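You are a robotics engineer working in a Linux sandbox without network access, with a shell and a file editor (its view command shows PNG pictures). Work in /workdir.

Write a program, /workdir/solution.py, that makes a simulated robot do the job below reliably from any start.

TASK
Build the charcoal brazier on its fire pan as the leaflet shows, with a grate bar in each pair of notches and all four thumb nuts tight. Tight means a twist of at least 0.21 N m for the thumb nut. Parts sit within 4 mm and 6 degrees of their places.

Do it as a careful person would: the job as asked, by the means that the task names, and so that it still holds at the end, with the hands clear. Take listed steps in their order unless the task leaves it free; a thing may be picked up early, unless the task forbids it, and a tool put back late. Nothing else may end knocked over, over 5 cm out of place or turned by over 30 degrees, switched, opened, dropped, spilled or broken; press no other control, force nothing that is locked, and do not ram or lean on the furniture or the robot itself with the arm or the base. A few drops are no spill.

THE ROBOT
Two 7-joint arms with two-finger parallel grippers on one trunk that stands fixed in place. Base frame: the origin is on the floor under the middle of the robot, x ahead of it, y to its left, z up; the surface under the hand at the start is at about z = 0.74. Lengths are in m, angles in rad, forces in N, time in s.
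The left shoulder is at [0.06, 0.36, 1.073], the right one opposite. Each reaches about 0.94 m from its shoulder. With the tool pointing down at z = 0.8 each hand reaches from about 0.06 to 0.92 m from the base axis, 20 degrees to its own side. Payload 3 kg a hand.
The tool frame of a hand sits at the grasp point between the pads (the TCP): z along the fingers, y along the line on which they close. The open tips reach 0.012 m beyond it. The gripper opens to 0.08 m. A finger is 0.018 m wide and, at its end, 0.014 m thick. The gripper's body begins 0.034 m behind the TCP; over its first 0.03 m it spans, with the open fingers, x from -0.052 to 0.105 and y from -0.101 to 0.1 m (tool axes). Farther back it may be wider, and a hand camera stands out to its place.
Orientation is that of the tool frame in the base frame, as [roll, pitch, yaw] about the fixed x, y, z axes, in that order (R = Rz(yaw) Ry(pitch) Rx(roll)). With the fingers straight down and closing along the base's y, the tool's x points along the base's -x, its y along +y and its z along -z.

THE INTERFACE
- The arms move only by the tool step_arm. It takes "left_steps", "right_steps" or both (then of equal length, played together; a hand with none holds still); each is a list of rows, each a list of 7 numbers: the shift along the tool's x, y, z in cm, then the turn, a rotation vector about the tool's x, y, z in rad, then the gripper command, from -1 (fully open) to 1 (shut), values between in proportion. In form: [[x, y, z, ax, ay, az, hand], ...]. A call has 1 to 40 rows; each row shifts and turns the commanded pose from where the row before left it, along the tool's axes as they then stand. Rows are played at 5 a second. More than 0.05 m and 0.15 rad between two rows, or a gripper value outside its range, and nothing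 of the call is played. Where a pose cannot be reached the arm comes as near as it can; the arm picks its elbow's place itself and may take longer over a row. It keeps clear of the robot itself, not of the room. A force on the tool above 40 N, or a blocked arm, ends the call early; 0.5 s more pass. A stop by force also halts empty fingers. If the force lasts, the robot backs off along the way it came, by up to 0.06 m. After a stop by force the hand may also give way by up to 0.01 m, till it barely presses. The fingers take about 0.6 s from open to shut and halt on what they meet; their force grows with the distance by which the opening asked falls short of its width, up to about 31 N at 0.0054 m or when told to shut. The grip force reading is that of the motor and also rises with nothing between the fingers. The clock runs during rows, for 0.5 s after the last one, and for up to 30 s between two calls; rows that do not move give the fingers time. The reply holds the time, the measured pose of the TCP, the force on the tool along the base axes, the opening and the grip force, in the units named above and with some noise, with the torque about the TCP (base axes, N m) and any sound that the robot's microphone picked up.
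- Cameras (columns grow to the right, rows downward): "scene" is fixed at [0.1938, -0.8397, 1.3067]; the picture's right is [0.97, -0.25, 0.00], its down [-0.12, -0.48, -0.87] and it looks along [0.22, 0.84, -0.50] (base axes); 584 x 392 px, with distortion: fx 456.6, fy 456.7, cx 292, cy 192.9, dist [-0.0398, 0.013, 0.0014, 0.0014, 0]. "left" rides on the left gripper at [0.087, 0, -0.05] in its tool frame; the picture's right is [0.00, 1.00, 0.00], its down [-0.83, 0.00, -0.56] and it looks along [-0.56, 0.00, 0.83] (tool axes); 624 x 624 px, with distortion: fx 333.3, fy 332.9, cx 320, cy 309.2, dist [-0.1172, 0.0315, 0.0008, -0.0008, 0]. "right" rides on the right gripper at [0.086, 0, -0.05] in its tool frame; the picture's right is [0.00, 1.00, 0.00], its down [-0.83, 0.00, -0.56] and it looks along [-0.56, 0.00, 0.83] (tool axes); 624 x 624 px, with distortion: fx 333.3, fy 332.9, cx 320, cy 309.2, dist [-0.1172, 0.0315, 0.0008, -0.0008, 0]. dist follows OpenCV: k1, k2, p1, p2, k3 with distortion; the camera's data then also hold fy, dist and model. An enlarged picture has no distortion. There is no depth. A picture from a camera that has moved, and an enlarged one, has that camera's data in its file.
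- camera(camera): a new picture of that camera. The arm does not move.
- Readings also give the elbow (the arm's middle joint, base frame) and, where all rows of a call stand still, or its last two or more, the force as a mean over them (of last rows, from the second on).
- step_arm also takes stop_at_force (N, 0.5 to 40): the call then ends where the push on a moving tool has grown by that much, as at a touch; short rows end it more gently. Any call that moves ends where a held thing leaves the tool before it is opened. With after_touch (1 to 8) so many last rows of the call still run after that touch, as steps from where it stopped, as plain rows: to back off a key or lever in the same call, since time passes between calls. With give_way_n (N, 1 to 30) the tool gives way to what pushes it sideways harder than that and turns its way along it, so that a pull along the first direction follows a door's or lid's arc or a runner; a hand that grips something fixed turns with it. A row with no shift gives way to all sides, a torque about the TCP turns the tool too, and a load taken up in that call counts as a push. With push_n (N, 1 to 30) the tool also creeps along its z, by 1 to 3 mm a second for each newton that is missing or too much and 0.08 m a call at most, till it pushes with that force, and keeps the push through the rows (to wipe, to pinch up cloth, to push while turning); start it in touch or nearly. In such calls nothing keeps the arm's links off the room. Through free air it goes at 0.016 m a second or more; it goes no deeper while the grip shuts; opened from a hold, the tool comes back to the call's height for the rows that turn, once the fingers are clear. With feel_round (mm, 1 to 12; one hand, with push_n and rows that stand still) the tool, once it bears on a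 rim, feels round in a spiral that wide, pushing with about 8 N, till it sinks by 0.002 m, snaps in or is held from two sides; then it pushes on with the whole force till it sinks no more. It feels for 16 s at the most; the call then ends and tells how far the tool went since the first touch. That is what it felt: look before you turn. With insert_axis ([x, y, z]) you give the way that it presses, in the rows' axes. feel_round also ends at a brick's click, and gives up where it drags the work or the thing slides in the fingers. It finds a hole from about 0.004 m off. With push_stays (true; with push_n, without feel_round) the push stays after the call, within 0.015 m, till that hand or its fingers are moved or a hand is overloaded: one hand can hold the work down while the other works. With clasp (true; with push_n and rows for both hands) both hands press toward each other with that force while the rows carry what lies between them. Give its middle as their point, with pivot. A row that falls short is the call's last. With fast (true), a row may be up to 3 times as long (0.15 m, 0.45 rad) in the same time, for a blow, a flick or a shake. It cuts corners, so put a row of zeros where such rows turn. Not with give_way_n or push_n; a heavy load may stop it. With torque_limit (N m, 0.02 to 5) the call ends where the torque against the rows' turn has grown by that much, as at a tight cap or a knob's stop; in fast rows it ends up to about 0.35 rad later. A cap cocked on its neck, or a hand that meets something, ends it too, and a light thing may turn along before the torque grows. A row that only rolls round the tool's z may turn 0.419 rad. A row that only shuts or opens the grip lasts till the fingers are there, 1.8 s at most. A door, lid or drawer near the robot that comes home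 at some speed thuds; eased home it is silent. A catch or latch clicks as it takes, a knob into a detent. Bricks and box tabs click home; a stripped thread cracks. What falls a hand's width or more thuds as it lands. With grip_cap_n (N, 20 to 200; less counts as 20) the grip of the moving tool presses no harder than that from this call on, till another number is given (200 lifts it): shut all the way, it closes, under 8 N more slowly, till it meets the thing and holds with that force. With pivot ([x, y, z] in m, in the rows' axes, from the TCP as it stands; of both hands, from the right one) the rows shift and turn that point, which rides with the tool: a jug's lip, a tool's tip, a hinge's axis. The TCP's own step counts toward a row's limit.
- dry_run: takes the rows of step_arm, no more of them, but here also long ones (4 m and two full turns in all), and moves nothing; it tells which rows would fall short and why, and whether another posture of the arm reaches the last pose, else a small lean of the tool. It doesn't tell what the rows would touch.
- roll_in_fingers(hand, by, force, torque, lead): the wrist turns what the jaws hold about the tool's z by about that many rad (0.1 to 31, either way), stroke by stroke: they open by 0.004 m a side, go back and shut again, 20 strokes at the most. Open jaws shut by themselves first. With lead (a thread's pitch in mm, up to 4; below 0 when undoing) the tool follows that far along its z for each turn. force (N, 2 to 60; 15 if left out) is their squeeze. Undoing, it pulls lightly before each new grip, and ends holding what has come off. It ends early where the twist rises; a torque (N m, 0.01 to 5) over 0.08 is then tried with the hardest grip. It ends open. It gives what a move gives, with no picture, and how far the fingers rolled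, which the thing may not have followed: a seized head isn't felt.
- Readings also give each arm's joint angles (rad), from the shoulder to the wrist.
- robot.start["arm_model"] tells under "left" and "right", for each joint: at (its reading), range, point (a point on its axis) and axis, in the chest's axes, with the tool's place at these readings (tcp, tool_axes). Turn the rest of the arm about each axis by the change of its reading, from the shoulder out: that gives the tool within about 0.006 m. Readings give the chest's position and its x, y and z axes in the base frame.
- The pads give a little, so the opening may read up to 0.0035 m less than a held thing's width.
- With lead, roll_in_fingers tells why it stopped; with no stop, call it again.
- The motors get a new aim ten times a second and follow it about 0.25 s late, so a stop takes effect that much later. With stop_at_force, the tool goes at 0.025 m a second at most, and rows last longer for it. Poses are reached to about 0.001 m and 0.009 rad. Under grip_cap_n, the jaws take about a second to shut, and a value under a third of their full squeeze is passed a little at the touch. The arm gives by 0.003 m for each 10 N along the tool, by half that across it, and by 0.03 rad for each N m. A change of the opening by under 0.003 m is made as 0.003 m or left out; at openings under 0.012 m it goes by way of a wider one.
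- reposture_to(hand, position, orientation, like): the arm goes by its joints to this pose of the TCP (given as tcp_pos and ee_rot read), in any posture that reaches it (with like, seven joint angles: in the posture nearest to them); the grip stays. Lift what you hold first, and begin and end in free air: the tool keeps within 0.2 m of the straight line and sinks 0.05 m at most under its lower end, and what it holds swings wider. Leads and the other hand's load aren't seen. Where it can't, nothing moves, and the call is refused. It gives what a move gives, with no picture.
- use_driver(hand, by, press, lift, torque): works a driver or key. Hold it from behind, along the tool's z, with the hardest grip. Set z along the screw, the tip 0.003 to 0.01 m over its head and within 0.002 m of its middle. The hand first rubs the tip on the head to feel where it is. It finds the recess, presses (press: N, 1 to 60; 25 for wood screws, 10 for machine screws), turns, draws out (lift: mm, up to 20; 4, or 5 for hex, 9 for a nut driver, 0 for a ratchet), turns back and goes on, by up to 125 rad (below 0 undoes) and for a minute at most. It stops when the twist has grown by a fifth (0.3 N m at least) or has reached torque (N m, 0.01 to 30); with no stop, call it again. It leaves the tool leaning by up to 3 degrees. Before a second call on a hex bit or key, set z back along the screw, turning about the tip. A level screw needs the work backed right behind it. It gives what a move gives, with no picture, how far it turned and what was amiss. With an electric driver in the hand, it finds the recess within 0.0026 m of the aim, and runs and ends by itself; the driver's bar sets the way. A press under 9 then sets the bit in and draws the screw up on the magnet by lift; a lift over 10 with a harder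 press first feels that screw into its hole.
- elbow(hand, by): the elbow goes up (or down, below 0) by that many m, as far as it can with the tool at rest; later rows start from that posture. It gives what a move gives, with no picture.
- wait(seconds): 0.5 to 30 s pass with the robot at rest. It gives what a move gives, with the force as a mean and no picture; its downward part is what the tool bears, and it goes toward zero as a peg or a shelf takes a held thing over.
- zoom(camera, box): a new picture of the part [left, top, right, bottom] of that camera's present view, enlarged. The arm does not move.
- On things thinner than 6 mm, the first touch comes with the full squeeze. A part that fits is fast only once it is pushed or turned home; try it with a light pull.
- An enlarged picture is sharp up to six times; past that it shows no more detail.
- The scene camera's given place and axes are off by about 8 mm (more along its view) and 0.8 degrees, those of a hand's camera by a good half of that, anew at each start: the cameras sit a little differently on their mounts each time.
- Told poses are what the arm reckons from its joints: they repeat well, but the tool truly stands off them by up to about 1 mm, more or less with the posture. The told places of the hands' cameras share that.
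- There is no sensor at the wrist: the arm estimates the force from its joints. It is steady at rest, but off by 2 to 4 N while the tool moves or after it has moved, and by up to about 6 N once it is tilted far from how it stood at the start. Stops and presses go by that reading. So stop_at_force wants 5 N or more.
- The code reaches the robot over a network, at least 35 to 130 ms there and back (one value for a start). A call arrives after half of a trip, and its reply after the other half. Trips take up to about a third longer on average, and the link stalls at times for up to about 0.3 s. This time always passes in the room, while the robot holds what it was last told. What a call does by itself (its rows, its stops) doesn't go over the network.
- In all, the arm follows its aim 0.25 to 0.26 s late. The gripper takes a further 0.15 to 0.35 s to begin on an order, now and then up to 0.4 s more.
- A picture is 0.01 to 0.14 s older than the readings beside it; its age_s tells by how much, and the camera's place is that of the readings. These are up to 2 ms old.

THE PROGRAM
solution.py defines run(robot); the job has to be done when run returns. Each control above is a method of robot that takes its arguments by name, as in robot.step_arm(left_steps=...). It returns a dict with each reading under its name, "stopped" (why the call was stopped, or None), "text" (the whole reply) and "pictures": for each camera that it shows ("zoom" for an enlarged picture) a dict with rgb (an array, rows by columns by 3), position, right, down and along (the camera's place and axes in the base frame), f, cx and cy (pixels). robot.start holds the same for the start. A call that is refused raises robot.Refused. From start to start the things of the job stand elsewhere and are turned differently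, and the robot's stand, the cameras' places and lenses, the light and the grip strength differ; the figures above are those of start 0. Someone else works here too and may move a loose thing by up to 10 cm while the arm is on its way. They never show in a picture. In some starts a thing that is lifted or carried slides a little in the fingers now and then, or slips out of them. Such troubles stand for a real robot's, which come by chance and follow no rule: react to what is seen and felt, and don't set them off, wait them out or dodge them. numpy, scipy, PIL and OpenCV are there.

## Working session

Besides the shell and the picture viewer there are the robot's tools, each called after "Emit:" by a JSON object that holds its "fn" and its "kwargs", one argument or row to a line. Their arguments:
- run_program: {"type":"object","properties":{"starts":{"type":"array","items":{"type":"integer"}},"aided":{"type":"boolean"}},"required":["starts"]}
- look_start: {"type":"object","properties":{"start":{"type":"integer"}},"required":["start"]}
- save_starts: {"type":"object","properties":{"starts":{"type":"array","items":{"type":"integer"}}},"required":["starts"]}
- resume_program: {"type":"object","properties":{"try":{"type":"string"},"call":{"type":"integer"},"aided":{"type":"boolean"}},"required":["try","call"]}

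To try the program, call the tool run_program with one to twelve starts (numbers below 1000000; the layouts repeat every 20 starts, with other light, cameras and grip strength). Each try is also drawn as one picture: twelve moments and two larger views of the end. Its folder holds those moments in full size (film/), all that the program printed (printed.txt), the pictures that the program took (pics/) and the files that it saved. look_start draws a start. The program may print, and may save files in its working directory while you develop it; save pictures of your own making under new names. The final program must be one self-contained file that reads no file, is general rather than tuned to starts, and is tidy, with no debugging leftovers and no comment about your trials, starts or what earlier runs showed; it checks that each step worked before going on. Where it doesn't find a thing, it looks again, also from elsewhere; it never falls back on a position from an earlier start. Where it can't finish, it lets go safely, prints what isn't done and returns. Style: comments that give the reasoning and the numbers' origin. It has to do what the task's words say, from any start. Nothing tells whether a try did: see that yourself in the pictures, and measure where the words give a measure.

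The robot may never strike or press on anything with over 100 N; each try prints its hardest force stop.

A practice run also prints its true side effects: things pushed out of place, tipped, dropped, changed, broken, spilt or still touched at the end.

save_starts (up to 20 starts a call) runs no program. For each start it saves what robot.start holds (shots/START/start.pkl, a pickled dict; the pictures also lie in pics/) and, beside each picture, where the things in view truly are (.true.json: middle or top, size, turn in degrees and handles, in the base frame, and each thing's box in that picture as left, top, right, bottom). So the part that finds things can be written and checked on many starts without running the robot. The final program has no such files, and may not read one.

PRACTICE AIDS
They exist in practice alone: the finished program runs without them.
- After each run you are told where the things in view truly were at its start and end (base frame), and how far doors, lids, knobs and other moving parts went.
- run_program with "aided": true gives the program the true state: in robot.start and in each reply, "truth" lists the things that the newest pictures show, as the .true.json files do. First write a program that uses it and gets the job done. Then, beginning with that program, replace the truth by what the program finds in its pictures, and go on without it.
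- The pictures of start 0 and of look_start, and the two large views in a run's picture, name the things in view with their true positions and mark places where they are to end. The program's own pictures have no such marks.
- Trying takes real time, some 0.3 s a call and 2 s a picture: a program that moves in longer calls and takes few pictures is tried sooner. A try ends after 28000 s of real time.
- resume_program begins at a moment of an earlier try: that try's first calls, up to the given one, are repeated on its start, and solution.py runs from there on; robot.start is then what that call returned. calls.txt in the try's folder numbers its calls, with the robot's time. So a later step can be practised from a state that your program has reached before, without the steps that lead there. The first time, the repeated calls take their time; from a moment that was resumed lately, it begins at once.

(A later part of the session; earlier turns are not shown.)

```bash
cd /workdir && sed -n 1,380p src/f_build.py
```

```text
# ---------------------------------------------------------------- building

class Handling:
    """How a kind of part is taken and set, in mm: its width between the fingers, the grasp point's
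    place along and above its middle, and how far above its seat it first meets the brazier."""

    def __init__(self, width, along, above, entry):
        self.width, self.entry, self.opening = width * MM, entry * MM, (width + 16) * MM
        self.grasp = pose(along * MM, 0, above * MM)


# Posts and plates are taken 5 mm under their tops, so that the hand stays above the stud tips;
# flat parts with the fingertips some 3 mm above the table, where they would jam. Long parts are taken
# so far off their middle that one end lies under the camera, which can then tell where they sit in the fingers.
HANDLING = {POST: Handling(26, 0, 40, 114), WIND: Handling(2.5, -18, 38, 90), SIDE: Handling(2.5, 2, 38, 90),
            BAR: Handling(10, -35, 7, 14), RAIL: Handling(26, -14, 10.5, 24), NUT: Handling(27.5, 0, 8, 16),
            FALLEN: Handling(26, 0, 3, 0)}
PLATES = WIND, SIDE
# Leaning 42 degrees toward one end of a fallen post, the hand clears the table both now and when the post stands.
LEANING = pose(30 * MM, 0, 5.5 * MM, 0, 0.74)
THREAD = 9 * MM  # a nut drops onto its stud till it stands this high above the rail
PITCH = 1.25 * MM  # of an M8 thread
TWIST = 0.3  # N m; the task's 0.21 and the 0.09 by which the wrist's reading scatters
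TRIES = 8  # for each step


def turns(shape):
    """The turns about z after which a part looks the same; for a round one, a choice of them."""
    return [pose(yaw=yaw) for yaw in np.arange(0, 2 * np.pi - 1e-6, shape.period or np.pi / 8)]


def dip(tilt):
    """How much lower the corner of a fingertip comes when the hand is tilted."""
    return (12 * (np.cos(tilt) - 1) + 9 * abs(np.sin(tilt))) * MM


def rough_grasps(shape):
    """Grasps that will do to move a part about, the surest first. Tilted further, the hand would
    meet the part or the table."""
    spots = (0, 35, -35, 70, -70) if shape in (BAR, RAIL) else (0,)
    return [turn @ pose(along * MM, 0, HANDLING[shape].grasp[2, 3] + dip(tilt), 0, tilt)
            for along in spots for tilt in (0, 0.3, -0.2, 0.55) for turn in turns(shape)]


def strokes(part):
    """How the shut fingers can push a flat part over the table: straight along, or behind one end so that it
    swings about the other. Each comes as the motions that part and hand go through and the hand's possible starts."""
    length, width, height = part.shape.half

    def finger(T, x, y, yaw, tilt):
        return T @ pose(x, y, 15 * MM + dip(tilt) - height, yaw, tilt)

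    for T in [part.T @ turn for turn in turns(part.shape)]:
        for reach in (0.06, 0.09):
            yield ([T @ pose(way) @ inv(T) for way in np.linspace(0, reach, 8)],
                   [finger(T, -length - 21 * MM, aside * MM, quarters * np.pi / 2, tilt)
                    for tilt in (0, 0.52) for aside in (0, 5, -5) for quarters in range(4)])
        for swing, end in itertools.product((0.55, 0.4, 0.25, 0.12), (1, -1) if part.shape.period else ()):
            pivot = T @ pose(-end * length)
            yield ([pivot @ pose(yaw=end * angle) @ inv(pivot) for angle in np.linspace(0, swing, 8)],
                   [finger(T, end * share * length, -width - behind * MM, np.pi / 2, 0.52)
                    for behind in (10, 21) for share in (0.73, 0.52, 0.88)])


def misplacement(part, place):
    """Distance and angle of a part from its place."""
    turn = yaw_of(inv(place.T) @ part.T)
    spare = turn - wrap(turn, part.shape.period) if part.shape.period else turn
    return apart(place.T @ pose(yaw=spare), part.T)


def sits_well(part, place):
    """The task allows 4 mm and 6 degrees; the rest is left for the measurement's error."""
    if part is None:
        return False
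    distance, angle = misplacement(part, place)
    return distance < 3 * MM and angle < np.radians(4)


class Builder:
    def __init__(self, robot):
        self.robot = robot
        self.arms = [Arm(robot, "left"), Arm(robot, "right")]
        self.arm = self.arms[1]  # the one at work
        self.bench = Bench()
        self.pan_for = {}  # each arm has its own idea of the pan's place, up to 2 mm from the other's
        self.origin = None  # where the part in hand was taken from
        self.misses = []  # the poses of parts that were reached for in vain
        self.glances = itertools.cycle((0, 0.5, -0.5))  # the hand's yaw, another for each survey

    # ------------------------------------------------------------ getting about

    def use(self, arm):
        """Put an arm to work; the other waits at its side. A working arm's elbow drifts round to
        where it costs reach, so it is set right once the upper arm has rolled by 1 rad."""
        if arm is not self.arm or abs(arm.joints[2]) > 1:
            self.climb()
            if arm is not self.arm:
                self.arm.park()
            self.arm = arm
            arm.unwind()
        if arm in self.pan_for:
            self.bench.pan.T = self.pan_for[arm]

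    def climb(self):
        """Take the hand up to where the arm may swing by its joints."""
        if not self.visit(shift(self.arm.T, [0, 0, CRUISE - self.arm.T[2, 3]])):
            self.travel(self.arm.home)

    def route(self, start, target):
        """Up, across and down: above all parts, wherever they may stand, and 20 mm clear of the leaflet."""
        arm, things = self.arm, self.bench.things()
        boxes = hand_boxes(arm.opening)
        if arm.held:
            skin = apply(arm.held.T, arm.held.shape.skin)
            boxes.append(np.array([skin.min(axis=0), skin.max(axis=0)]))
        corners = np.vstack([list(itertools.product(*bounds.T)) for bounds in boxes])
        depth = -min((corners @ T[2, :3]).min() for T in (start, target))
        for height in np.r_[np.arange(LOW + depth, CRUISE, 0.02), CRUISE]:
            ends = [shift(T, [0, 0, max(0, height - T[2, 3])]) for T in (start, target)]
            if all(room(boxes, T, things) > 0.02 for T in arm.between(*ends, 0.03)):
                break
        return ends + [target]

    def plan(self, *targets):
        """A way that the arm can go through these poses, straight or else by the middle of its
        reach; None if there is none."""
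        arm = self.arm
        for via in ([], [pose(0.5, arm.sign * 0.2, 1.0, -arm.sign * 0.8)]):
            stops = [arm.T] + [T for target in targets for T in via + [target]]
            path = [T for start, target in zip(stops, stops[1:]) for T in self.route(start, target)]
            if arm.reaches(*path):
                return path
        return None

    def visit(self, target):
        """Go there if the arm can; returns whether it did."""
        path = self.plan(target)
        if path:
            self.arm.move(*path)
        return bool(path)

    def travel(self, target):
        if not self.visit(target):
            raise Trouble(f"the {self.arm.side} arm finds no way to where it is needed")

    def can_visit(self, arm, *spots):
        self.use(arm)
        return bool(self.plan(*spots))

    # ------------------------------------------------------------ looking round

    def find_pan(self):
        """The pan's place to within some 5 mm, from its rim."""
        for x, y in ((0.45, 0.08), (0.5, -0.05), (0.5, 0.2)):
            if not self.visit(viewpoint((x, y, TABLE_Z), 0.48, tilt=0.2)):
                continue
            views = [self.arm.look()]
            plan = Plan(views, TABLE_Z + 31 * MM, (0.15, -0.3), (0.8, 0.5), 3 * MM)
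            x, y, yaw = plan.matches(PAN.edges, np.radians(np.arange(-90, 90, 2)), 1, (0.05, 0.05))[0]
            T, mark = fit(views, PAN, pose(x, y, TABLE_Z, yaw), [6 * MM, 6 * MM, 15 * MM, 0, 0, 0.03], step=2 * MM)
            if mark > FAINT:
                self.bench.pan = Thing(PAN, pose(T[0, 3], T[1, 3], TABLE_Z, yaw_of(T)))
                self.pan_for = {}
                return
        raise Trouble("the fire pan was not found")

    def sight_stud(self, view, index, reach):
        """An enlarged picture of a stud's tip and the tip's pixel in it, or None."""
        stud = studs_of(self.bench.pan)[index]
        if not view.shows(stud.at):
            return None
        close = self.arm.zoom(view, stud.at, 0.02)
        T, mark = fit([close], STUD, stud.T, [reach, reach, 0, 0, 0, 0], self.bench.brazier()[5:], step=0.4 * MM)
        return (close, index, close.project(T[:3, 3])) if mark > 0.4 else None

    def calibrate(self):
        """Look at the stud tips from far and near and with the hand turned all ways."""
        arm, pan, sightings = self.arm, self.bench.pan, []
        arm.errors = np.zeros(14)
        quarter = -arm.sign * np.pi / 2
        stations = [(None, yaw * quarter, tilt) for yaw, tilt in ((0, 0.35), (1, 0.35), (2, 0.35), (1, -0.1), (0, -0.1))]
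        stations += [(index, yaw * quarter, 0) for index, yaw in ((0, 0), (1, 1), (3, 2), (2, 1))]
        for index, yaw, tilt in stations:
            if index is None:
                station = viewpoint(pan.at + [0, 0, STUD_TOP], 0.27, yaw, tilt)
            else:
                station = viewpoint(studs_of(pan)[index].at, 0.14, yaw, tilt, up=0.05)
            if arm.radius(station) < 0.32 or not arm.reaches(station):
                continue
            arm.move(station)
            view = arm.look()
            # The camera's given place may be 16 mm off at this range until two stations have corrected it.
            seen = [self.sight_stud(view, i, 16 * MM if len(sightings) < 8 else 8 * MM)
                    for i in (range(4) if index is None else [index])]
            sightings += filter(None, seen)
            if sightings:
                misfit = calibrate(arm, pan, sightings)
        if len(sightings) < 12 or np.median(misfit) > 0.6 * MM:
            raise Trouble(f"the {arm.side} camera could not be calibrated")
        self.pan_for[arm] = pan.T

    def overview(self, yaw):
        """Four steep pictures that cover the arm's half of the table."""
        arm = self.arm
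        arm.asked = OPEN
        return [arm.look() for x, y in ((0.66, 0.15), (0.43, 0.15), (0.43, 0.45), (0.66, 0.45))
                if self.visit(pose(x, 0.06 + arm.sign * y, CRUISE, yaw, 0.33))]

    def prepare(self, again):
        """Find the pan, calibrate both cameras on it and find the parts."""
        if again:
            self.free_hand()
        self.use(self.arms[0])
        self.find_pan()
        views, yaw = [], next(self.glances)
        for arm in self.arms:
            self.use(arm)
            self.calibrate()
            views += self.overview(yaw)
        self.bench.update(views)

    def survey(self):
        views, yaw = [], next(self.glances)
        for arm in sorted(self.arms, key=lambda arm: arm is not self.arm):
            self.use(arm)
            views += self.overview(yaw)
        self.bench.update(views)

    def measure_pan(self, yaw=0.0):
        """The pan is loose, so its studs are sighted anew before each part goes in."""
        arm, pan = self.arm, self.bench.pan
        self.travel(viewpoint(pan.at + [0, 0, STUD_TOP], 0.27, yaw, up=0.28))
        view = arm.look()
        for reach in (4 * MM, 14 * MM):
            sightings = list(filter(None, (self.sight_stud(view, index, reach) for index in range(4))))
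            T, agreeing = place_pan(pan, sightings) if sightings else (pan.T, 0)
            if agreeing >= 3:
                pan.T = self.pan_for[arm] = T
                return
        raise Trouble("the fire pan is no longer where it was")

    def close_views(self, part):
        """Enlarged pictures of a part from two of its corners, since a plate seen along its length
        tells little of its ends and its height."""
        arm, shape, views, sides = self.arm, part.shape, [], []
        stations = [(viewpoint(part.at + [0, 0, shape.half[2]], 0.15 + 0.6 * shape.half[0],
                               yaw_of(part.T) + (side + 0.5) * np.pi / 2, tilt), side, tilt)
                    for side in range(4) for tilt in (0, 0.3)]
        arm.asked = OPEN
        for station, side, _ in sorted(stations, key=lambda entry: arm.strain(entry[0]) + entry[2]):
            if len(views) < 2 and side not in sides and room(hand_boxes(OPEN), station, self.bench.things()) > 0.02:
                if self.visit(station):
                    views.append(arm.zoom(arm.look(), apply(part.T, shape.edges[:, :3]), 0.015))
                    sides.append(side)
        return views

    def relocate(self, part, reach, views=None):
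        """Measure a resting part again; without views, from where the hand stands."""
        shape = part.shape
        freedom = [reach, reach, 0, 0, 0, min(0.15, reach / shape.half[0]) if shape.period else 0]
        if not views:
            views = [self.arm.look()]
            if shape.half[0] < 0.05:
                views = [self.arm.zoom(views[0], apply(part.T, shape.edges[:, :3]), reach)]
            if shape in PLATES:
                freedom[0] = 0
        T, mark = fit(views, shape, part.T, freedom, self.bench.things(but=part), about=pose(*part.at, yaw_of(part.T)))
        if mark < shape.seen:
            raise Trouble(f"the {shape.name} is no longer where it was")
        part.T = T

    def measure_held(self):
        """Where the part sits in the fingers."""
        arm, held, shape = self.arm, self.arm.held, self.arm.held.shape
        view = arm.look()
        expected = pose(held.at[0], 0, held.at[2])
        if shape.end is None:
            spots = [apply(expected, shape.edges[:, :3])]
        else:
            top = held.at[2] + shape.half[2]
            spots = [apply(expected, shape.end[:, :3]), [[-0.03, 0, top], [0.06, 0, top]]]
        views = [arm.zoom(view, apply(view.hand, points), 8 * MM) for points in spots]
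        # A wide search meets more chance matches, so it has to be clearly the better one.
        narrow, wide = (fit_held(views, shape, expected, slide) for slide in (2 * MM, 8 * MM))
        T, mark = wide if wide[1] > narrow[1] + 0.12 else narrow
        if mark < 0.3:
            raise Trouble(f"the {shape.name} sits askew in the fingers")
        if shape.end is not None:
            # The camera judges the near end's height to about 1.2 mm, and a plate's slope hardly at all.
            # So a part counts as level, as it was taken, unless that end has clearly moved. Lengthwise the
            # camera is about as sure as the place where the part was taken, so a small difference is split.
            along, _, up = (apply(T, shape.end[:, :3]) - apply(expected, shape.end[:, :3])).mean(axis=0)
            if abs(up) < 4 * MM:
                along -= np.clip(along / 2, -1.5 * MM, 1.5 * MM)
                T = pose(expected[0, 3] + along, T[1, 3], expected[2, 3], yaw_of(T))
            elif shape in PLATES:
                held.T = shift(held.T, [0, 0, up])
                raise Trouble(f"the {shape.name} has slid in the fingers")
        held.T = T

    def inspect(self, place):
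        """The part that lies at or near a place, in the pan's frame, or None."""
        shape, goal = place.shape, self.bench.pan.T @ place.T
        views = self.close_views(Thing(shape, goal))
        screens = [thing for thing in self.bench.brazier() if apart(thing.T, goal)[0] > 5 * MM]
        if not views:
            raise Trouble(f"the {shape.name}'s place cannot be looked at")
        turn = min(0.8, 4 * MM / shape.half[0] + (shape is POST)) if shape.period else 0
        fits = [fit(views, shape, goal, [2 * MM, 2 * MM, 2 * MM, 0, 0, turn], screens, step=0.7 * MM)]
        # A part that did not go home stands higher, a long one with one end or with both.
        slope = 12 * MM / shape.half[0] if shape.end is not None else 0
        fits.append(fit(views, shape, shift(goal, [0, 0, 8 * MM]), [4 * MM, 3 * MM, 8 * MM, 0, slope, turn / 2],
                        screens, step=0.7 * MM))
        T, mark = max(fits, key=lambda pair: pair[1])
        T[2, 3] = max(T[2, 3], goal[2, 3])  # nothing can lie lower than its place
        return Thing(shape, inv(self.bench.pan.T) @ T) if mark > 0.4 else None

    # ------------------------------------------------------------ taking and setting

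    def take(self, part, grasp):
        arm, how = self.arm, HANDLING[part.shape]
        self.misses.append(part.T)
        if part.shape in PLATES:
            self.relocate(part, 8 * MM, self.close_views(part))
        arm.asked = how.opening
        self.travel(shift(part.T @ grasp, [0, 0, 0.13]))
        self.relocate(part, 8 * MM)
        arm.move(shift(part.T @ grasp, [0, 0, 0.035]), stride=5 * MM, stop_at_force=10)
        self.relocate(part, 3 * MM)
        arm.approach(arm.levelled(part.T @ grasp), [0.025, 0])
        arm.grip(0)
        # The pads give, so the opening reads up to 3.5 mm less than the width.
        if not max(how.width - 4 * MM, MM / 2) < arm.opening < how.width + 2 * MM:
            arm.grip(how.opening)
            raise Trouble(f"the {part.shape.name} did not come between the fingers")
        arm.held, arm.gripped = Thing(part.shape, inv(arm.T) @ part.T), arm.opening
        self.misses.pop()
        if part in self.bench.loose:
            self.bench.loose.remove(part)
            self.origin = part.T
            arm.rise(0.025, stride=0.01)
        else:
            arm.rise(how.entry + 0.01, stride=5 * MM)

    def lower(self, seat, entry, start=None):
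        """Lower the hand to a seat, slowly where the part enters and where it lands; without a start
        from approach, straight down. Returns how far above the seat it came to rest."""
        arm, rows, last = self.arm, [], start
        if start is None:
            last, seat = arm.T, shift(arm.T, [0, 0, seat[2, 3] - arm.T[2, 3]])
        for height, stride in ((entry - 20 * MM, 1.5 * MM), (5 * MM, 4 * MM), (-3 * MM, 1.5 * MM)):
            target = shift(seat, [0, 0, max(height, -3 * MM)])
            if target[2, 3] < last[2, 3]:
                rows += arm.rows([target], stride, start=last)
                last = target
        arm.play(rows, stop_at_force=7)
        return arm.T[2, 3] - seat[2, 3]

    def thread_on(self, seat, entry):
        """Bring a post or a nut down over its stud. The bore leaves 0.5 mm of play, so where it catches
        the hand feels round; not near the seat, though, where that would only drag the pan."""
        arm, near = self.arm, min(6 * MM, entry / 2)
        short = self.lower(seat, entry, arm.approach(seat, entry + np.array([28, 19, 11, 4]) * MM))
        for _ in range(3):
            if short > near:
                arm.play(arm.still(5), push_n=8, feel_round=2)
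                short = self.lower(seat, 0)
        return short <= near

    def probe(self, seat, entry):
        """Lead a long part in by small steps, since 5 N under one end would pivot it in the fingers
        and only readings at rest are that fine. Returns 0 if it went in, else the way along the hand
        (1 or -1) that leads off the end where it landed."""
        arm = self.arm
        last = arm.approach(seat, entry + np.array([20, 13, 6]) * MM)
        force, torque = arm.force, arm.torque
        for height in np.arange(entry + 4.5 * MM, max(entry - 15 * MM, 4 * MM), -1.5 * MM):
```

```bash
cd /workdir && sed -n 381,740p src/f_build.py
```

```text
            target = shift(seat, [0, 0, height])
            arm.play(arm.rows([target], 0.01, start=last) + arm.still(2))
            last = target
            # The ends are some 0.11 m from the fingers. In free air the sum below scatters by up to 4 N.
            push, tipping = (arm.force - force) @ seat[:3, :3], (arm.torque - torque) @ seat[:3, 1] / 0.11
            if push[2] + abs(tipping) > 5.5:
                return 1 if push[0] + tipping > 0 else -1
        return 0

    def slot_in(self, seat, entry):
        """Bring a plate, bar or rail down into its seat. Their lead-ins catch an error of about 2 mm,
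        so after a landing the next try lies that far to a side."""
        arm, way = self.arm, 0
        for along, across in ((0, 0), (1, 0), (-1, 0), (0, 1), (0, -1), (2, 0)):
            aim = seat @ pose(way * along * 1.7 * MM, across * 1.3 * MM)
            landed = self.probe(aim, entry)
            if not landed:
                # The force estimate of a moving arm may stop it for nothing, so it is given a second go.
                return any(self.lower(aim, 0) < 5 * MM for _ in range(2))
            way = way or landed
            arm.rise(seat[2, 3] + entry + 20 * MM - arm.T[2, 3], stride=5 * MM)
        return False

    def release(self):
        arm = self.arm
        arm.held = None
        arm.grip(arm.opening + 10 * MM)
        arm.rise(0.06, stride=0.02)

    def set_down(self, T):
        """Set the held part on the table, or a plate back in the rack, by touch."""
        arm, shape = self.arm, self.arm.held.shape
        seat = T @ inv(arm.held.T)
        self.travel(shift(seat, [0, 0, 0.06]))
        # The rack's slots are 14 mm deep; a plate that lands beside its slot is tried a little to each side.
        for across in (0, 1.5, -1.5, 0) if shape in PLATES else (0,):
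            aim = seat @ pose(0, across * MM)
            if self.lower(aim, 0.04, arm.approach(aim, [0.04])) < 8 * MM:
                break
        self.release()
        self.bench.loose.append(Thing(shape, T))

    def set_in(self, goal):
        """Bring the held part to a pose in the pan's frame; it is still held afterwards."""
        arm, shape = self.arm, self.arm.held.shape
        rest = THREAD if shape is NUT else 0
        entry = HANDLING[shape].entry - rest
        insert = self.thread_on if shape in (POST, NUT) else self.slot_in
        for _ in range(2):
            self.measure_pan(yaw_of(self.bench.pan.T @ goal))
            target = shift(self.bench.pan.T @ goal, [0, 0, rest])
            # A dark plate is measured beside the pan, where its end stands out against the table.
            aside = 0.55 * (target[:2, 3] - self.bench.pan.at[:2]) * (shape in PLATES)
            self.travel(shift(target @ inv(arm.held.T), [*aside, entry + 0.04]))
            self.measure_held()
            seat = target @ inv(arm.held.T)
            if room(hand_boxes(arm.opening)[6:], seat, self.bench.brazier()) < MM:
                raise Trouble(f"the {shape.name} has slid too far in the fingers")
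            arm.move(shift(seat, [0, 0, entry + 0.036]))
            if insert(seat, entry):
                return
            arm.rise(seat[2, 3] + entry + 0.01 - arm.T[2, 3], stride=5 * MM)
        raise Trouble(f"the {shape.name} does not go into its place")

    def reach_round(self, place, height):
        """Put the open fingers round a post or a nut that is on its stud, that far above its place.
        Returns whether there is room for that."""
        how = HANDLING[place.shape]
        # A nut is judged as if it stood on its thread, where the fingertips are clear of the rail.
        raised = Thing(place.shape, shift(place.T, [0, 0, THREAD * (place.shape is NUT)]))
        pan = self.bench.pan.T
        choice = self.choose([Thing(place.shape, pan @ raised.T)], raised)
        if not choice:
            return False
        turn = pose(yaw=yaw_of(inv(pan @ place.T) @ choice[0].T))
        self.measure_pan()
        pick = self.bench.pan.T @ shift(place.T, [0, 0, height]) @ turn @ how.grasp
        self.arm.asked = how.opening
        self.travel(shift(pick, [0, 0, 0.05]))
        self.arm.approach(self.arm.levelled(pick), [0.04, 0.03, 0])
        return True

    # ------------------------------------------------------------ the nuts

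    def holds_fast(self):
        """Turn the nut between the fingers with the hardest grip. While it follows, the opening
        stays that of its flats. Once it takes some 0.4 N m, the fingers ride over its corners,
        which lie every 30 degrees and widen the opening by 0.7 mm."""
        arm, openings = self.arm, []
        arm.move(arm.T @ pose(yaw=0.5))
        arm.grip(0)
        for _ in range(12):
            openings.append(arm.opening)
            if openings[-1] - min(openings) > 0.45 * MM:
                break
            arm.play([[0, 0, 0, 0, 0, 0.09, 1]])
        arm.grip(HANDLING[NUT].opening)
        return openings[-1] - min(openings) > 0.45 * MM

    def screw_down(self, height):
        """Run down the nut that is between the fingers, that high above the rail, and tighten it."""
        arm, arm.held = self.arm, None
        to_go = 2 * np.pi * (height + MM) / PITCH
        for _ in range(16):
            reply = arm.roll(np.clip(to_go, 4, 31), TWIST)
            to_go -= reply["fingers rolled"]
            if arm.opening < HANDLING[NUT].width or to_go < -20:
                break
            if (reply["stopped"] or to_go < 4) and self.holds_fast():
                return arm.rise(0.04, stride=0.02)
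        raise Trouble("the thumb nut does not come tight")

    # ------------------------------------------------------------ choosing, and making room

    def doubt(self, T):
        """How often a part there was reached for in vain; twice as much counts if it was the same way round."""
        return sum(1 + (angle < 0.2) for distance, angle in (apart(T, miss) for miss in self.misses) if distance < 0.015)

    def ways(self, part, place, things):
        """The ways to take a part with room for the hand and to set it in its place: (cost, arm, part,
        its pose, the place in the pan's frame), the last two turned as suits the wrist."""
        how, pan, found = HANDLING[part.shape], self.bench.pan.T, []
        # Folded up close to its foot, an arm has no room to swing the hand round a nut.
        swing = 1.3 if part.shape is NUT else 1
        for arm in self.arms:
            goal = min((place.T @ turn for turn in turns(part.shape)), key=lambda T: arm.strain(pan @ T @ how.grasp))
            for turn in turns(part.shape):
                pick = part.T @ turn @ how.grasp
                strain = max(arm.strain(pick), swing * arm.strain(pan @ goal @ how.grasp))
                gap = room(hand_boxes(how.opening), pick, things) if strain < 1 else 0
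                if gap > 3 * MM:
                    cost = strain + 3 * MM / gap + 0.15 * (arm is not self.arm) + 0.15 * self.doubt(part.T @ turn)
                    found.append((cost, arm, part, part.T @ turn, goal))
        return found

    def choose(self, parts, place):
        """The easiest of these parts and its goal, with the arm for it at work; or None."""
        grasp = HANDLING[place.shape].grasp
        ways = [way for part in parts for way in self.ways(part, place, self.bench.things(but=part))]
        for _, arm, part, T, goal in sorted(ways, key=lambda way: way[0])[:12]:
            if self.can_visit(arm, T @ grasp, self.bench.pan.T @ goal @ grasp):
                part.T = T
                return part, goal
        return None

    def free_spots(self, part, grasp, stance, suits):
        """Poses on the table, the nearest and easiest first, where the arm can put a part and that suit."""
        arm, half, things = self.arm, part.shape.half, self.bench.things(but=part, finished=True)
        spots = [pose(x, y, TABLE_Z, yaw) @ stance for x in np.arange(0.37, 0.72, 0.03)
                 for y in np.arange(*self.bench.ground[:, 1], 0.03) for yaw in np.arange(4) * np.pi / 2]
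        for T in sorted(spots, key=lambda T: arm.strain(T @ grasp) + apart(T, part.T)[0]):
            if (arm.strain(T @ grasp) < 0.9 and self.bench.bears(Thing(part.shape, T))
                    and room([np.array([-half, half])], T, things) > 25 * MM
                    and room(hand_boxes(HANDLING[part.shape].opening), T @ grasp, things) > 10 * MM and suits(T, things)):
                yield T

    def shunt(self, part, grasps, stance, suits):
        """Move a part by one of the grasps to a spot that suits, where it is to rest as stance says
        (its pose at the origin). Returns whether there was a way."""
        things, boxes = self.bench.things(but=part), hand_boxes(HANDLING[part.shape].opening)
        grasps = [grasp for grasp in grasps if room(boxes, part.T @ grasp, things) > 4 * MM]
        for arm in sorted(self.arms, key=lambda arm: arm.strain(part.T)):
            for grasp in [grasp for grasp in grasps if arm.strain(part.T @ grasp) < 1.15][:16]:
                if self.can_visit(arm, part.T @ grasp):
                    for spot in itertools.islice(self.free_spots(part, grasp, stance, suits), 8):
                        if self.can_visit(arm, part.T @ grasp, spot @ grasp):
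                            self.take(part, grasp)
                            self.set_down(spot)
                            return True
        return False

    def handy(self, part, place, things):
        return any(way[0] < 1.2 for way in self.ways(part, place, things))

    def bring_out(self, part, place):
        """Move a part that is cramped, or out of the fitting arm's reach, to a better spot."""
        return self.shunt(part, rough_grasps(part.shape), pose(z=part.shape.half[2]),
                          lambda T, things: self.handy(Thing(part.shape, T), place, things))

    def stand_up(self, fallen, place):
        """Stand a fallen post on either end; where the leaning hand has no room, lay it down elsewhere first."""
        for turn in turns(FALLEN):
            fallen.T = fallen.T @ turn
            if self.shunt(fallen, [LEANING], pose(z=POST.half[2]) @ inv(TOPPLED),
                          lambda T, things: self.handy(Thing(POST, T @ TOPPLED), place, things)):
                self.bench.loose[-1] = Thing(POST, self.bench.loose[-1].T @ TOPPLED)
                return True
        return self.shunt(fallen, rough_grasps(FALLEN), pose(z=FALLEN.half[2]), lambda T, things: self.arm.strain(
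            T @ LEANING) < 0.5 and room(hand_boxes(HANDLING[FALLEN].opening), T @ LEANING, things) > 10 * MM)

    def leeway(self, part, grasps, things):
        """The most room that the hand has at any of these grasps that an arm can reach."""
        boxes, picks = hand_boxes(HANDLING[part.shape].opening), [part.T @ grasp for grasp in grasps]
        return max([0] + [room(boxes, T, things) for T in picks if any(arm.strain(T) < 1 for arm in self.arms)])

    def push(self, part):
        """Where a part lies hard by another or right at an arm's foot, the hand cannot get across it.
        Push it to where it lies better; returns whether there was a way."""
        things, boxes = self.bench.things(but=part), hand_boxes(4 * MM)

        def ease(motion):
            # Room counts up to 10 mm, the distance from an arm's foot up to 0.33 m.
            pushed = Thing(part.shape, motion @ part.T)
            return (20 * min(self.leeway(pushed, rough_grasps(part.shape), things), 10 * MM)
                    + min(0.33, *(arm.radius(pushed.T) for arm in self.arms)))

        def slides_freely(motions):
            gaps = [room(part.shape.boxes, motion @ part.T, things) for motion in motions]
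            return min(gaps) > min(4 * MM, gaps[0] - MM) and self.bench.bears(Thing(part.shape, motions[-1] @ part.T))

        now = ease(np.eye(4))
        choices = [(ease(motions[-1]), motions, starts) for motions, starts in strokes(part) if slides_freely(motions)]
        paths = [[motion @ start for motion in motions] for then, motions, starts in sorted(choices, key=lambda c: -c[0])
                 for start in starts if then > now + 0.01]
        for arm in sorted(self.arms, key=lambda arm: arm.radius(part.T)):
            for path in paths:
                if (arm.strain(path[0]) < 1.3 and room(boxes, path[0], [part]) > 3 * MM
                        and all(room(boxes, T, things) > 4 * MM for T in path) and self.can_visit(arm, path[0], path[-1])):
                    self.stroke(part, path)
                    return True
        return False

    def stroke(self, part, path):
        arm, before = self.arm, part.T
        arm.asked = 30 * MM
        self.travel(shift(path[0], [0, 0, 0.1]))
        self.relocate(part, 8 * MM)
        path = [arm.levelled(part.T @ inv(before) @ T) for T in path]
        arm.asked = 4 * MM
        arm.approach(path[0], [0.03, 0])
        # A stroke that is cut short still helps; the survey tells how much.
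        arm.play(arm.rows(path[1:], 5 * MM), stop_at_force=12)
        arm.move(shift(arm.T, [*(path[0] - path[-1])[:2, 3] / 10, 0.05]), stride=0.02)
        self.survey()

    def make_room(self, again):
        """Move away what the finished walls would keep the hand from."""
        if again:
            self.recover()
        now, then = self.bench.fixtures(), self.bench.fixtures(finished=True)
        for part in [part for part in self.bench.loose if part.shape in (BAR, RAIL, NUT) and self.doubt(part.T) < 3]:
            plain = [turn @ HANDLING[part.shape].grasp for turn in turns(part.shape)]
            if any(self.leeway(part, grasps, then) < min(6 * MM, self.leeway(part, grasps, now))
                   for grasps in (plain, rough_grasps(part.shape))):
                self.bring_out(part, next(place for place in PLACES if place.shape is part.shape))

    def pick_for(self, place):
        """Choose a loose part for a place, after moving one to where it can be taken if need be."""
        for _ in range(5):
            parts = [part for part in self.bench.loose if part.shape is place.shape]
            choice = self.choose(parts, place)
            if choice:
                return choice
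            fallen = [part for part in self.bench.loose if part.shape is FALLEN]
            if place.shape in PLATES or not (
                    any(self.bring_out(part, place) for part in parts)
                    or any(self.stand_up(part, place) for part in fallen)
                    or any(self.push(part) for part in parts + fallen)):
                break
        raise Trouble(f"no {place.shape.name} was found that can be taken")

    # ------------------------------------------------------------ the job

    def put_back(self):
        """Return the held part to where it came from or, if this arm cannot, to a free spot."""
        shape, grasp = self.arm.held.shape, inv(self.arm.held.T)
        spots = [self.origin @ turn for turn in turns(shape)]
        if shape not in PLATES:
            spots += itertools.islice(self.free_spots(Thing(shape, self.origin), grasp, pose(z=shape.half[2]),
                                                      lambda T, things: True), 4)
        things, boxes = self.bench.things(), hand_boxes(HANDLING[shape].opening)
        self.set_down(next((T for T in spots if room(boxes, T @ grasp, things) > 2 * MM and self.plan(T @ grasp)), self.origin))

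    def free_hand(self):
        """Let go, and draw the hand up out of the work."""
        arm = self.arm
        if arm.held:
            self.put_back()
        if arm.asked == 0:
            arm.grip(arm.opening + 10 * MM)
        arm.rise(LOW + 0.07 - arm.T[2, 3], stride=0.01)
        if not self.plan(arm.home):
            arm.unwind()

    def recover(self):
        """Get the hand free and find out anew where everything is."""
        arm = self.arm
        self.free_hand()
        try:
            self.measure_pan()
        except Trouble:
            self.find_pan()
            self.measure_pan()
        self.survey()
        self.use(arm)

    def square_posts(self):
        """A plate that catches may twist the posts on their studs; the shutting fingers turn them back."""
        for place in PLACES[:4]:
            post = self.inspect(place)
            if post and misplacement(post, place)[1] > np.radians(2.5) and self.reach_round(place, 0):
                self.arm.grip(0)
                self.release()

    def fit_part(self, place, stray):
        """Set a part in its place: the stray one that lies there badly, else a loose one."""
        shape = place.shape
        if stray and shape is NUT:
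            height = max(0, stray.at[2] - place.at[2])
            if not self.reach_round(place, height):
                raise Trouble("the thumb nut cannot be reached on its stud")
            return self.screw_down(height)
        choice = self.choose([Thing(shape, self.bench.pan.T @ stray.T)], place) if stray else self.pick_for(place)
        if not choice:
            raise Trouble(f"the {shape.name} lies badly and cannot be taken again")
        part, goal = choice
        self.take(part, HANDLING[shape].grasp)
        self.set_in(goal)
        return self.screw_down(THREAD) if shape is NUT else self.release()

    def build_in(self, place, again):
        found = None
        if again:
            self.recover()
            if place.shape in PLATES:
                self.square_posts()
            found = self.inspect(place)
        # A nut may look right and yet not be tight.
        if not sits_well(found, place) or place.shape is NUT:
            self.fit_part(place, found)
            found = self.inspect(place)
        if not sits_well(found, place):
            raise Trouble(f"the {place.shape.name} does not sit in its place")
        self.bench.note_built(found, self.origin)

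    def withdraw(self, again):
        """Leave the table with empty hands."""
        if again and not self.arm.held:
            self.arm.unwind()
        self.free_hand()
        self.climb()
        for arm in sorted(self.arms, key=lambda arm: arm is not self.arm):
            arm.unwind()

    def persist(self, step, *arguments):
        """Do a step, and do it again after a mishap; returns whether it worked out."""
        for attempt in range(TRIES):
            try:
                step(*arguments, again=attempt > 0)
                return True
            except (Trouble, self.robot.Refused) as trouble:
                print(f"Setback: {trouble}.")
        return False
```

```bash
cd /workdir && cat src/z_dev.py src/z_run1.py off.py off4.py lg.sh build.sh dev.py
```

```text
# ---- development hooks
import re, pickle, time, os, sys, traceback
import warnings; warnings.simplefilter('ignore')
np.set_printoptions(precision=4, suppress=True, linewidth=200)
_gf=[0]; _log=open('dbg.txt','w'); _n=[0]; _B=[None]; _calls=[0]
_p0=print
def dbg(*a): _p0(f'[{_calls[0]}]',*a,file=_log,flush=True)
def p6(T): return np.r_[T[:3,3]*1000,np.degrees(angles(T))].round(1)
def dump(view): return dict(view.__dict__, arm=view.arm.side, fields={})
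_fit=fit
def fit(views,shape,T,freedom,screens=(),about=None,step=MM):
    R,m=_fit(views,shape,T,freedom,screens,about,step)
    who=sys._getframe(1).f_code.co_name
    quiet=who in ('sight_stud','fit_held')
    if who=='sight_stud' and sys._getframe(2).f_code.co_name!='calibrate': _marks.append(round(m,2))
    if who not in ('search','update','fit_held') and not (who=='sight_stud' and sys._getframe(2).f_code.co_name=='calibrate'):
        _n[0]+=1; A=T if about is None else about
        if not quiet: dbg(f'  fit#{_n[0]}',who,shape.name,f'{m:.2f}',p6(inv(A)@R@inv(T)@A))
        ims=[]
        for v in views[:3]:
            im=((v.rgb/255.)**0.75*255).astype(np.uint8); e=v.edges_of(shape,R,screens)
            for u,w in v.project(apply(R,e[:,:3])): cv2.circle(im,(int(u*16),int(w*16)),16,(0,255,255),-1,cv2.LINE_AA,4)
            ims.append(im)
        cv2.imwrite(f'fit{_n[0]:03d}.jpg',np.hstack(ims)[:,:,::-1])
        if m<0.6 or who=='inspect': pickle.dump(([dump(v) for v in views],shape.name,T,freedom,[(s.shape.name,s.T) for s in screens],about,step,R,m),open(f'fit{_n[0]:03d}.pkl','wb'))
    return R,m
class Spy:
    def __init__(s,r): s.r=r; s.start=r.start; s.Refused=r.Refused
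    def __getattr__(s,k):
        f=getattr(s.r,k)
        def g(**kw):
            r=f(**kw); _calls[0]+=1
            if k=='step_arm' and _B[0] and _B[0].arm: _gf[0]=r.get(_B[0].arm.side+'_grasp_force')
            if k=='dry_run':
                if 'every row' not in r['text']: dbg('  dry',sys._getframe(4).f_code.co_name,re.sub(r' hand would fall short| \(1 is at the shoulder\)','',r['text'])[:130])
            elif k not in ('camera','zoom'):
                a=_B[0].arm.side if _B[0] and _B[0].arm else 'left'
                if (r['stopped'] and 'changed by as much' not in r['stopped']) or k not in ('step_arm','wait','reposture_to') or 'push_n' in kw or 'sound' in r['text'] or 'short' in r['text'] or 'leant' in r['text'] or 'heard' in r['text']:
                    t=' '.join(l for l in r['text'].split('\n') if not l.startswith(('left_','right_','chest','time_s')))
                    t=re.sub(r'(left|right) joints allow a turn[^\]]*\]','',t).replace("the force on the tool changed by as much as was asked; the commanded pose now lies on the row's line, as far along as the tool got",'FORCE')
                    dbg('  ',k,a,'p',np.array(r[a+'_tcp_pos']),'F',r[a+'_contact_force'],'w',r[a+'_width'],'|',t[:330])
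            if r.get('truth') and k=='camera':
                _B[0].truth=r['truth']; a=_B[0].arm
                if a and a.held:
                    c=[t for t in r['truth'] if t['name'].split()[-1]==a.held.shape.name.split()[-1] and np.linalg.norm(t['centre']-a.T[:3,3])<0.08]
                    if c: dbg('  true in hand',(apply(inv(a.told),c[0]['centre'])*1000).round(1),'tilt',c[0].get('tilt'))
            return r
        return g
def traced(cls,name,after=None):
    f=getattr(cls,name)
    def g(s,*a,**k):
        t0=time.process_time()
        try: r=f(s,*a,**k)
        except Trouble as e: dbg(name,'TROUBLE',e); raise
        dbg(name,*(after(s,r,*a) if after else ()),f'{time.process_time()-t0:.0f}s')
        return r
    setattr(cls,name,g)
traced(Builder,'calibrate',lambda s,r:(s.arm.side,p6(s.bench.pan.T),(s.arm.errors*1000).round(1)))
traced(Bench,'update',lambda s,r,v:([(t.shape.name[:7],*(t.at[:2]*1000).round().astype(int).tolist()) for t in s.loose],))
traced(Builder,'take',lambda s,r,p,g:(s.arm.side,p.shape.name,p6(p.T)[[0,1,3]],'w',s.arm.opening,'g',_gf[0],'F',s.arm.force,'q',s.arm.joints.round(1)))
_off=[]
def _lo(s,r,*a):
    o=list(_off); _off.clear(); return (round(r*1000,1),o,p6(inv(a[0])@s.arm.T),s.arm.force)
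traced(Builder,'lower',_lo)
traced(Builder,'inspect',lambda s,r,*a:(r and p6(inv(a[0].T)@r.T),))
traced(Builder,'holds_fast',lambda s,r,*a:(r,))
traced(Builder,'shunt',lambda s,r,*a:(r,a[0].shape.name,p6(a[0].T)))
traced(Builder,'push',lambda s,r,*a:(r,p6(a[0].T)))
traced(Builder,'stroke',lambda s,r,*a:(p6(a[1][0]),p6(a[1][-1])))
traced(Builder,'set_down',lambda s,r,*a:(p6(a[0]),))
traced(Builder,'set_in')
traced(Builder,'probe',lambda s,r,*a:(r,round((s.arm.T[2,3]-a[0][2,3])*1000,1),s.arm.force))
traced(Builder,'stand_up',lambda s,r,*a:(r,p6(a[0].T)))
traced(Builder,'reach_round',lambda s,r,*a:(r,))
traced(Arm,'unwind',lambda s,r:(s.side,))
traced(Builder,'pick_for')
traced(Builder,'find_pan',lambda s,r,*a:(p6(s.bench.pan.T),))

_rows=Arm.rows
def rows(s,targets,*a,**k):
    s.aim=targets[-1]; return _rows(s,targets,*a,**k)
Arm.rows=rows
_play=Arm.play
def play(s,rows,**o):
    r=_play(s,rows,**o)
    if VERBOSE and s.held and sys._getframe(2).f_code.co_name=='approach': _off.append(p6(inv(s.aim)@s.T)[:2].tolist())
    return r
Arm.play=play
VERBOSE=False
SHAPES={x.name:x for x in (POST,WIND,SIDE,BAR,RAIL,NUT,STUD,PAN,RACK,LEAFLET,FALLEN)}
def _th(t): return None if t is None else (t.shape.name,t.T)
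def _un(t): return None if t is None else Thing(SHAPES[t[0]],t[1])
def checkpoint(b):
    e=b.bench
    pickle.dump(dict(start={k:b.robot.start[k] for k in ('arm_model','chest position')},arms=[(a.errors,a.asked,b.pan_for.get(a)) for a in b.arms],arm=b.arms.index(b.arm),
      ground=e.ground,bench=([_th(t) for t in (e.pan,e.leaflet,e.rack)],[_th(t) for t in e.loose],[_th(t) for t in e.built],[i for i,x in enumerate(SLOTS) if any(x is y for y in e.slots)])),open(f'ck{_calls[0]}.pkl','wb'))
    dbg('checkpoint',len(e.built))
def resumed(robot):
    folder,call,*real=open('/workdir/resume.txt').read().replace('recover','').split(); _calls[0]=int((real or [call])[0])
    d=pickle.load(open(f'/workdir/runs/{folder}/ck{call}.pkl','rb'))
    spy=Spy(robot); spy.start={**robot.start,**d['start']}
    b=Builder(spy); _B[0]=b
    for a,(er,asked,pan) in zip(b.arms,d['arms']): a.errors,a.asked,b.pan_for[a]=er,asked,pan
    b.arm=b.arms[d['arm']]; e=b.bench; x,l,bu,sl=d['bench']
    e.pan,e.leaflet,e.rack=[_un(t) for t in x]; e.loose=[_un(t) for t in l]; e.built=[_un(t) for t in bu]; e.slots=[SLOTS[i] for i in sl]
    P=np.vstack([apply(t.T,t.shape.skin)[:,:2] for t in e.loose+[e.pan]]); e.ground=d.get('ground',np.array([P.min(0),P.max(0)]))
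    return b
def begin(robot):
    if robot.start['time_s']>1: return resumed(robot)
    b=Builder(Spy(robot)); _B[0]=b; b.persist(b.prepare); b.arm.read(b.robot.wait(seconds=0.5)); checkpoint(b); return b

_marks=[]
def _pm(s,r,*a):
    m=list(_marks); _marks.clear(); return (p6(s.bench.pan.T)[[0,1,3]],m,f'#{_n[0]}')
traced(Builder,'measure_pan',_pm)
_fh=fit_held
def fit_held(views,shape,T,slide):
    R,m=_fh(views,shape,T,slide); _n[0]+=1
    dbg(f'  fit#{_n[0]} held',f'{m:.2f}',p6(T)[[0,2]],'->',p6(R))
    ims=[]
    for v in views:
        im=((v.rgb/255.)**0.75*255).astype(np.uint8); e=v.edges_of(shape,v.hand@R)
        for u,w in v.project(apply(v.hand@R,e[:,:3])): cv2.circle(im,(int(u*16),int(w*16)),16,(0,255,255),-1,cv2.LINE_AA,4)
        ims.append(im)
    cv2.imwrite(f'fit{_n[0]:03d}.jpg',np.hstack(ims)[:,:,::-1])
    pickle.dump(([dump(v) for v in views],shape.name,T,slide,[],None,None,R,m),open(f'fit{_n[0]:03d}.pkl','wb'))
    return R,m

_grip=Arm.grip
def grip(s,o):
    r=_grip(s,o); return r
_print=print
def print(*a,**k):
    if 'file' not in k: dbg('PRINT',*a)
    _print(*a,**k)
def run(robot):
    try:
        b=begin(robot)
        if robot.start['time_s']>1 and 'recover' in open('/workdir/resume.txt').read(): b.recover()
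        if not b.bench.built: b.persist(b.make_room)
        for place in PLACES[len(b.bench.built):STOP]:
            if not b.persist(b.build_in,place): print('FAILED'); break
            b.arm.read(b.robot.wait(seconds=0.5)); checkpoint(b)
        b.persist(b.withdraw); print('END',len(b.bench.built))
    except Exception: print(traceback.format_exc()[-900:])
STOP=18
from dev import *
import time
class R:
    Refused=Exception
    def __init__(s,n): s.start=pickle.load(open(f'shots/{n}/start.pkl','rb'))
def mk(run,ck,n):
    b=Builder(R(n)); b.bench,_=loadck(run,ck); e=b.bench
    P=np.vstack([apply(t.T,t.shape.skin)[:,:2] for t in e.loose+[e.pan]]); e.ground=np.array([P.min(0),P.max(0)])
    def cv(arm,*sp): b.arm=arm; return all(arm.radius(T)>0.2 and arm.radius(T)<0.83 and not arm.crowds(T) for T in sp)
    b.can_visit=cv
    b.take=lambda p,g:(print('   take',b.arm.side,p.shape.name,p6(p.T),p6(g)),e.loose.remove(p),setattr(b,'sh',p.shape))
    b.set_down=lambda T:(print('   set',p6(T)),e.loose.append(Thing(b.sh,T)))
    b.stroke=lambda p,path:print('   stroke',b.arm.side,p6(p.T),p6(path[0]),p6(path[-1]))
    return b
if __name__=='__main__':
  for n,ck in ((0,132),(1,136),(3,136),(4,121),(6,136),(11,132),(13,136),(14,136)):
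    b=mk(f'026_start{n}',ck,n); t=time.time(); print(n,b.bench.ground.ravel(),b.bench.pan.at); b.make_room(False); print('  t',round(time.time()-t,1))
from off import *
UP=Shape('upturned nut',[ring(13.8,2.3,40),ring(8.3,7,28),ring(4.7,7,16)],NUT.boxes,0,drum=(12.9,-7,13.8,2.3))
import re
ims=[]
for run in ('029_start0','030_start5','030_start7','030_start15','030_start11','030_start13'):
    for l in open(f'runs/{run}/dbg.txt'):
        m=re.search(r'fit#(\d+) held',l)
        if not m: continue
        V,name,T,slide,_,_,_,R_,mk_=pickle.load(open(f'runs/{run}/fit{int(m.group(1)):03d}.pkl','rb'))
        if name!='thumb nut' or slide>0.003: continue
        V=[undump(v) for v in V]; R2,m2=fit_held(V,UP,T,4*MM)
        print(run,m.group(1),round(mk_,2),p6(R_)[:3],round(m2,2),p6(R2)[:3])
        if m2>mk_: ims.append(draw(V[0],[Thing(UP,V[0].hand@R2)]))
cv2.imwrite('tmp/a.jpg',np.hstack(ims)[:,:,::-1])
#!/bin/bash
# lg.sh run [from-call] [to-call] [width]
awk -v n=${2:-0} -v m=${3:-99999} '{c=$1; gsub(/[\[\]]/,"",c); if (c+0>=n && c+0<=m) print}' runs/$1/dbg.txt | grep -v "relocate\|fit#.* inspect\|update\|pick_for [0-9]\|set_in [0-9]\|checkpoint\|PRINT" | sed 's/  */ /g; s/\[ /[/g; s/ [0-9]*s$//; s/ q \[.*//; s/stopped in row . (.* hand): //; s/the force on the tool changed by.*/FORCE/; s/the [a-z]* tool went since the first touch/went/' | cut -c1-${4:-170}
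#!/bin/bash
cd /workdir; cat src/[a-y]_*.py $1 > solution.py; python3 -c "import ast;ast.parse(open('solution.py').read())"; wc -l solution.py
import glob, pickle, numpy as np, cv2, sys
np.set_printoptions(precision=4, suppress=True, linewidth=200)
exec(''.join(open(f).read() for f in sorted(glob.glob('src/[a-y]_*.py'))), globals())
from lv import mont
FLIPD=np.diag([-1.,1,-1])
class FakeArm:
    def __init__(s,l,errors=None):
        s.told=np.eye(4); s.told[:3,:3]=l['R']@FLIPD; s.told[:3,3]=l['p']; s.opening=l['w']; s.errors=np.zeros(13) if errors is None else errors
    def joint_axes(s): return np.zeros((7,6))
def draw(view,things,screens=(),col=(0,255,255),im=None):
    im=((view.rgb/255.)**0.75*255).astype(np.uint8) if im is None else im
    for t in things:
        e=view.edges_of(t.shape,t.T,[s for s in screens if s is not t])
        for u,v in view.project(apply(t.T,e[:,:3])): cv2.circle(im,(int(u*16),int(v*16)),12,col,-1,cv2.LINE_AA,4)
    return im
def undump(d):
    v=View.__new__(View); v.__dict__.update(d); v.fields={}; return v
def load(s):
    f=glob.glob(f'runs/009_start{s}/log.pkl')+glob.glob(f'runs/007_start{s}/log.pkl')
    o=pickle.load(open(f[0],'rb'))
    return [undump(d) for d in o['survey']], o
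def ray(v,uv):
    p=cv2.undistortPoints(np.array([[uv]],float),np.array([[v.f[0],0,v.centre[0]],[0,v.f[1],v.centre[1]],[0,0,1]]),None if v.dist is None else np.array(v.dist))[0,0]
    d=v.T[:3,:3]@np.r_[p,1]; return v.eye,d/np.linalg.norm(d)
def tri(obs):
    A=0;b=0
    for v,uv in obs:
        e,d=ray(v,uv); M=np.eye(3)-np.outer(d,d); A=A+M; b=b+M@e
    return np.linalg.solve(A,b)
def onz(v,uv,z):
    e,d=ray(v,uv); return e+d*(z-e[2])/d[2]
STARTS=[0,1,2,3,4,5,6,7,8,9,11,12,13,14]
SH={x.name:x for x in (POST,WIND,SIDE,BAR,RAIL,NUT,STUD,PAN,RACK,LEAFLET,FALLEN)}
def p6(T): return np.r_[T[:3,3]*1000,np.degrees(angles(T))].round(1)
def loadfit(run,n):
    V,name,T,fr,scr,about,step,R,m=pickle.load(open(f'runs/{run}/fit{n:03d}.pkl','rb'))
    return [undump(v) for v in V],SH[name],T,[Thing(SH[a],b) for a,b in scr],R
import json
def picview(run,name,errors=None):
    j=json.load(open(f'runs/{run}/pics/{name}.json')); j['rgb']=cv2.imread(f'runs/{run}/pics/{name}.png')[:,:,::-1].copy()
    class A: pass
    a=A(); a.opening=0.08; a.errors=np.zeros(14) if errors is None else np.r_[errors[:6],np.zeros(8)]; a.joint_axes=lambda:np.zeros((8,6))
    cam=np.eye(4); cam[:3,:3]=np.array([j[k] for k in ('right','down','along')]).T; cam[:3,3]=j['position']
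    m=np.eye(4); m[:3,:3]=OVER@np.array([[0,1,0],[-.829,0,-.559],[-.559,0,.829]]).T; m[:3,3]=[-.087,0,.05]
    a.told=cam@inv(m); return View(j,a)
def loadck(run,n):
    d=pickle.load(open(f'runs/{run}/ck{n}.pkl','rb')); e=Bench(); x,l,bu,sl=d['bench']; un=lambda t:None if t is None else Thing(SH[t[0]],t[1])
    e.pan,e.leaflet,e.rack=[un(t) for t in x]; e.loose=[un(t) for t in l]; e.built=[un(t) for t in bu]; e.slots=[SLOTS[i] for i in sl]
    return e,[a[0] for a in d['arms']]
```

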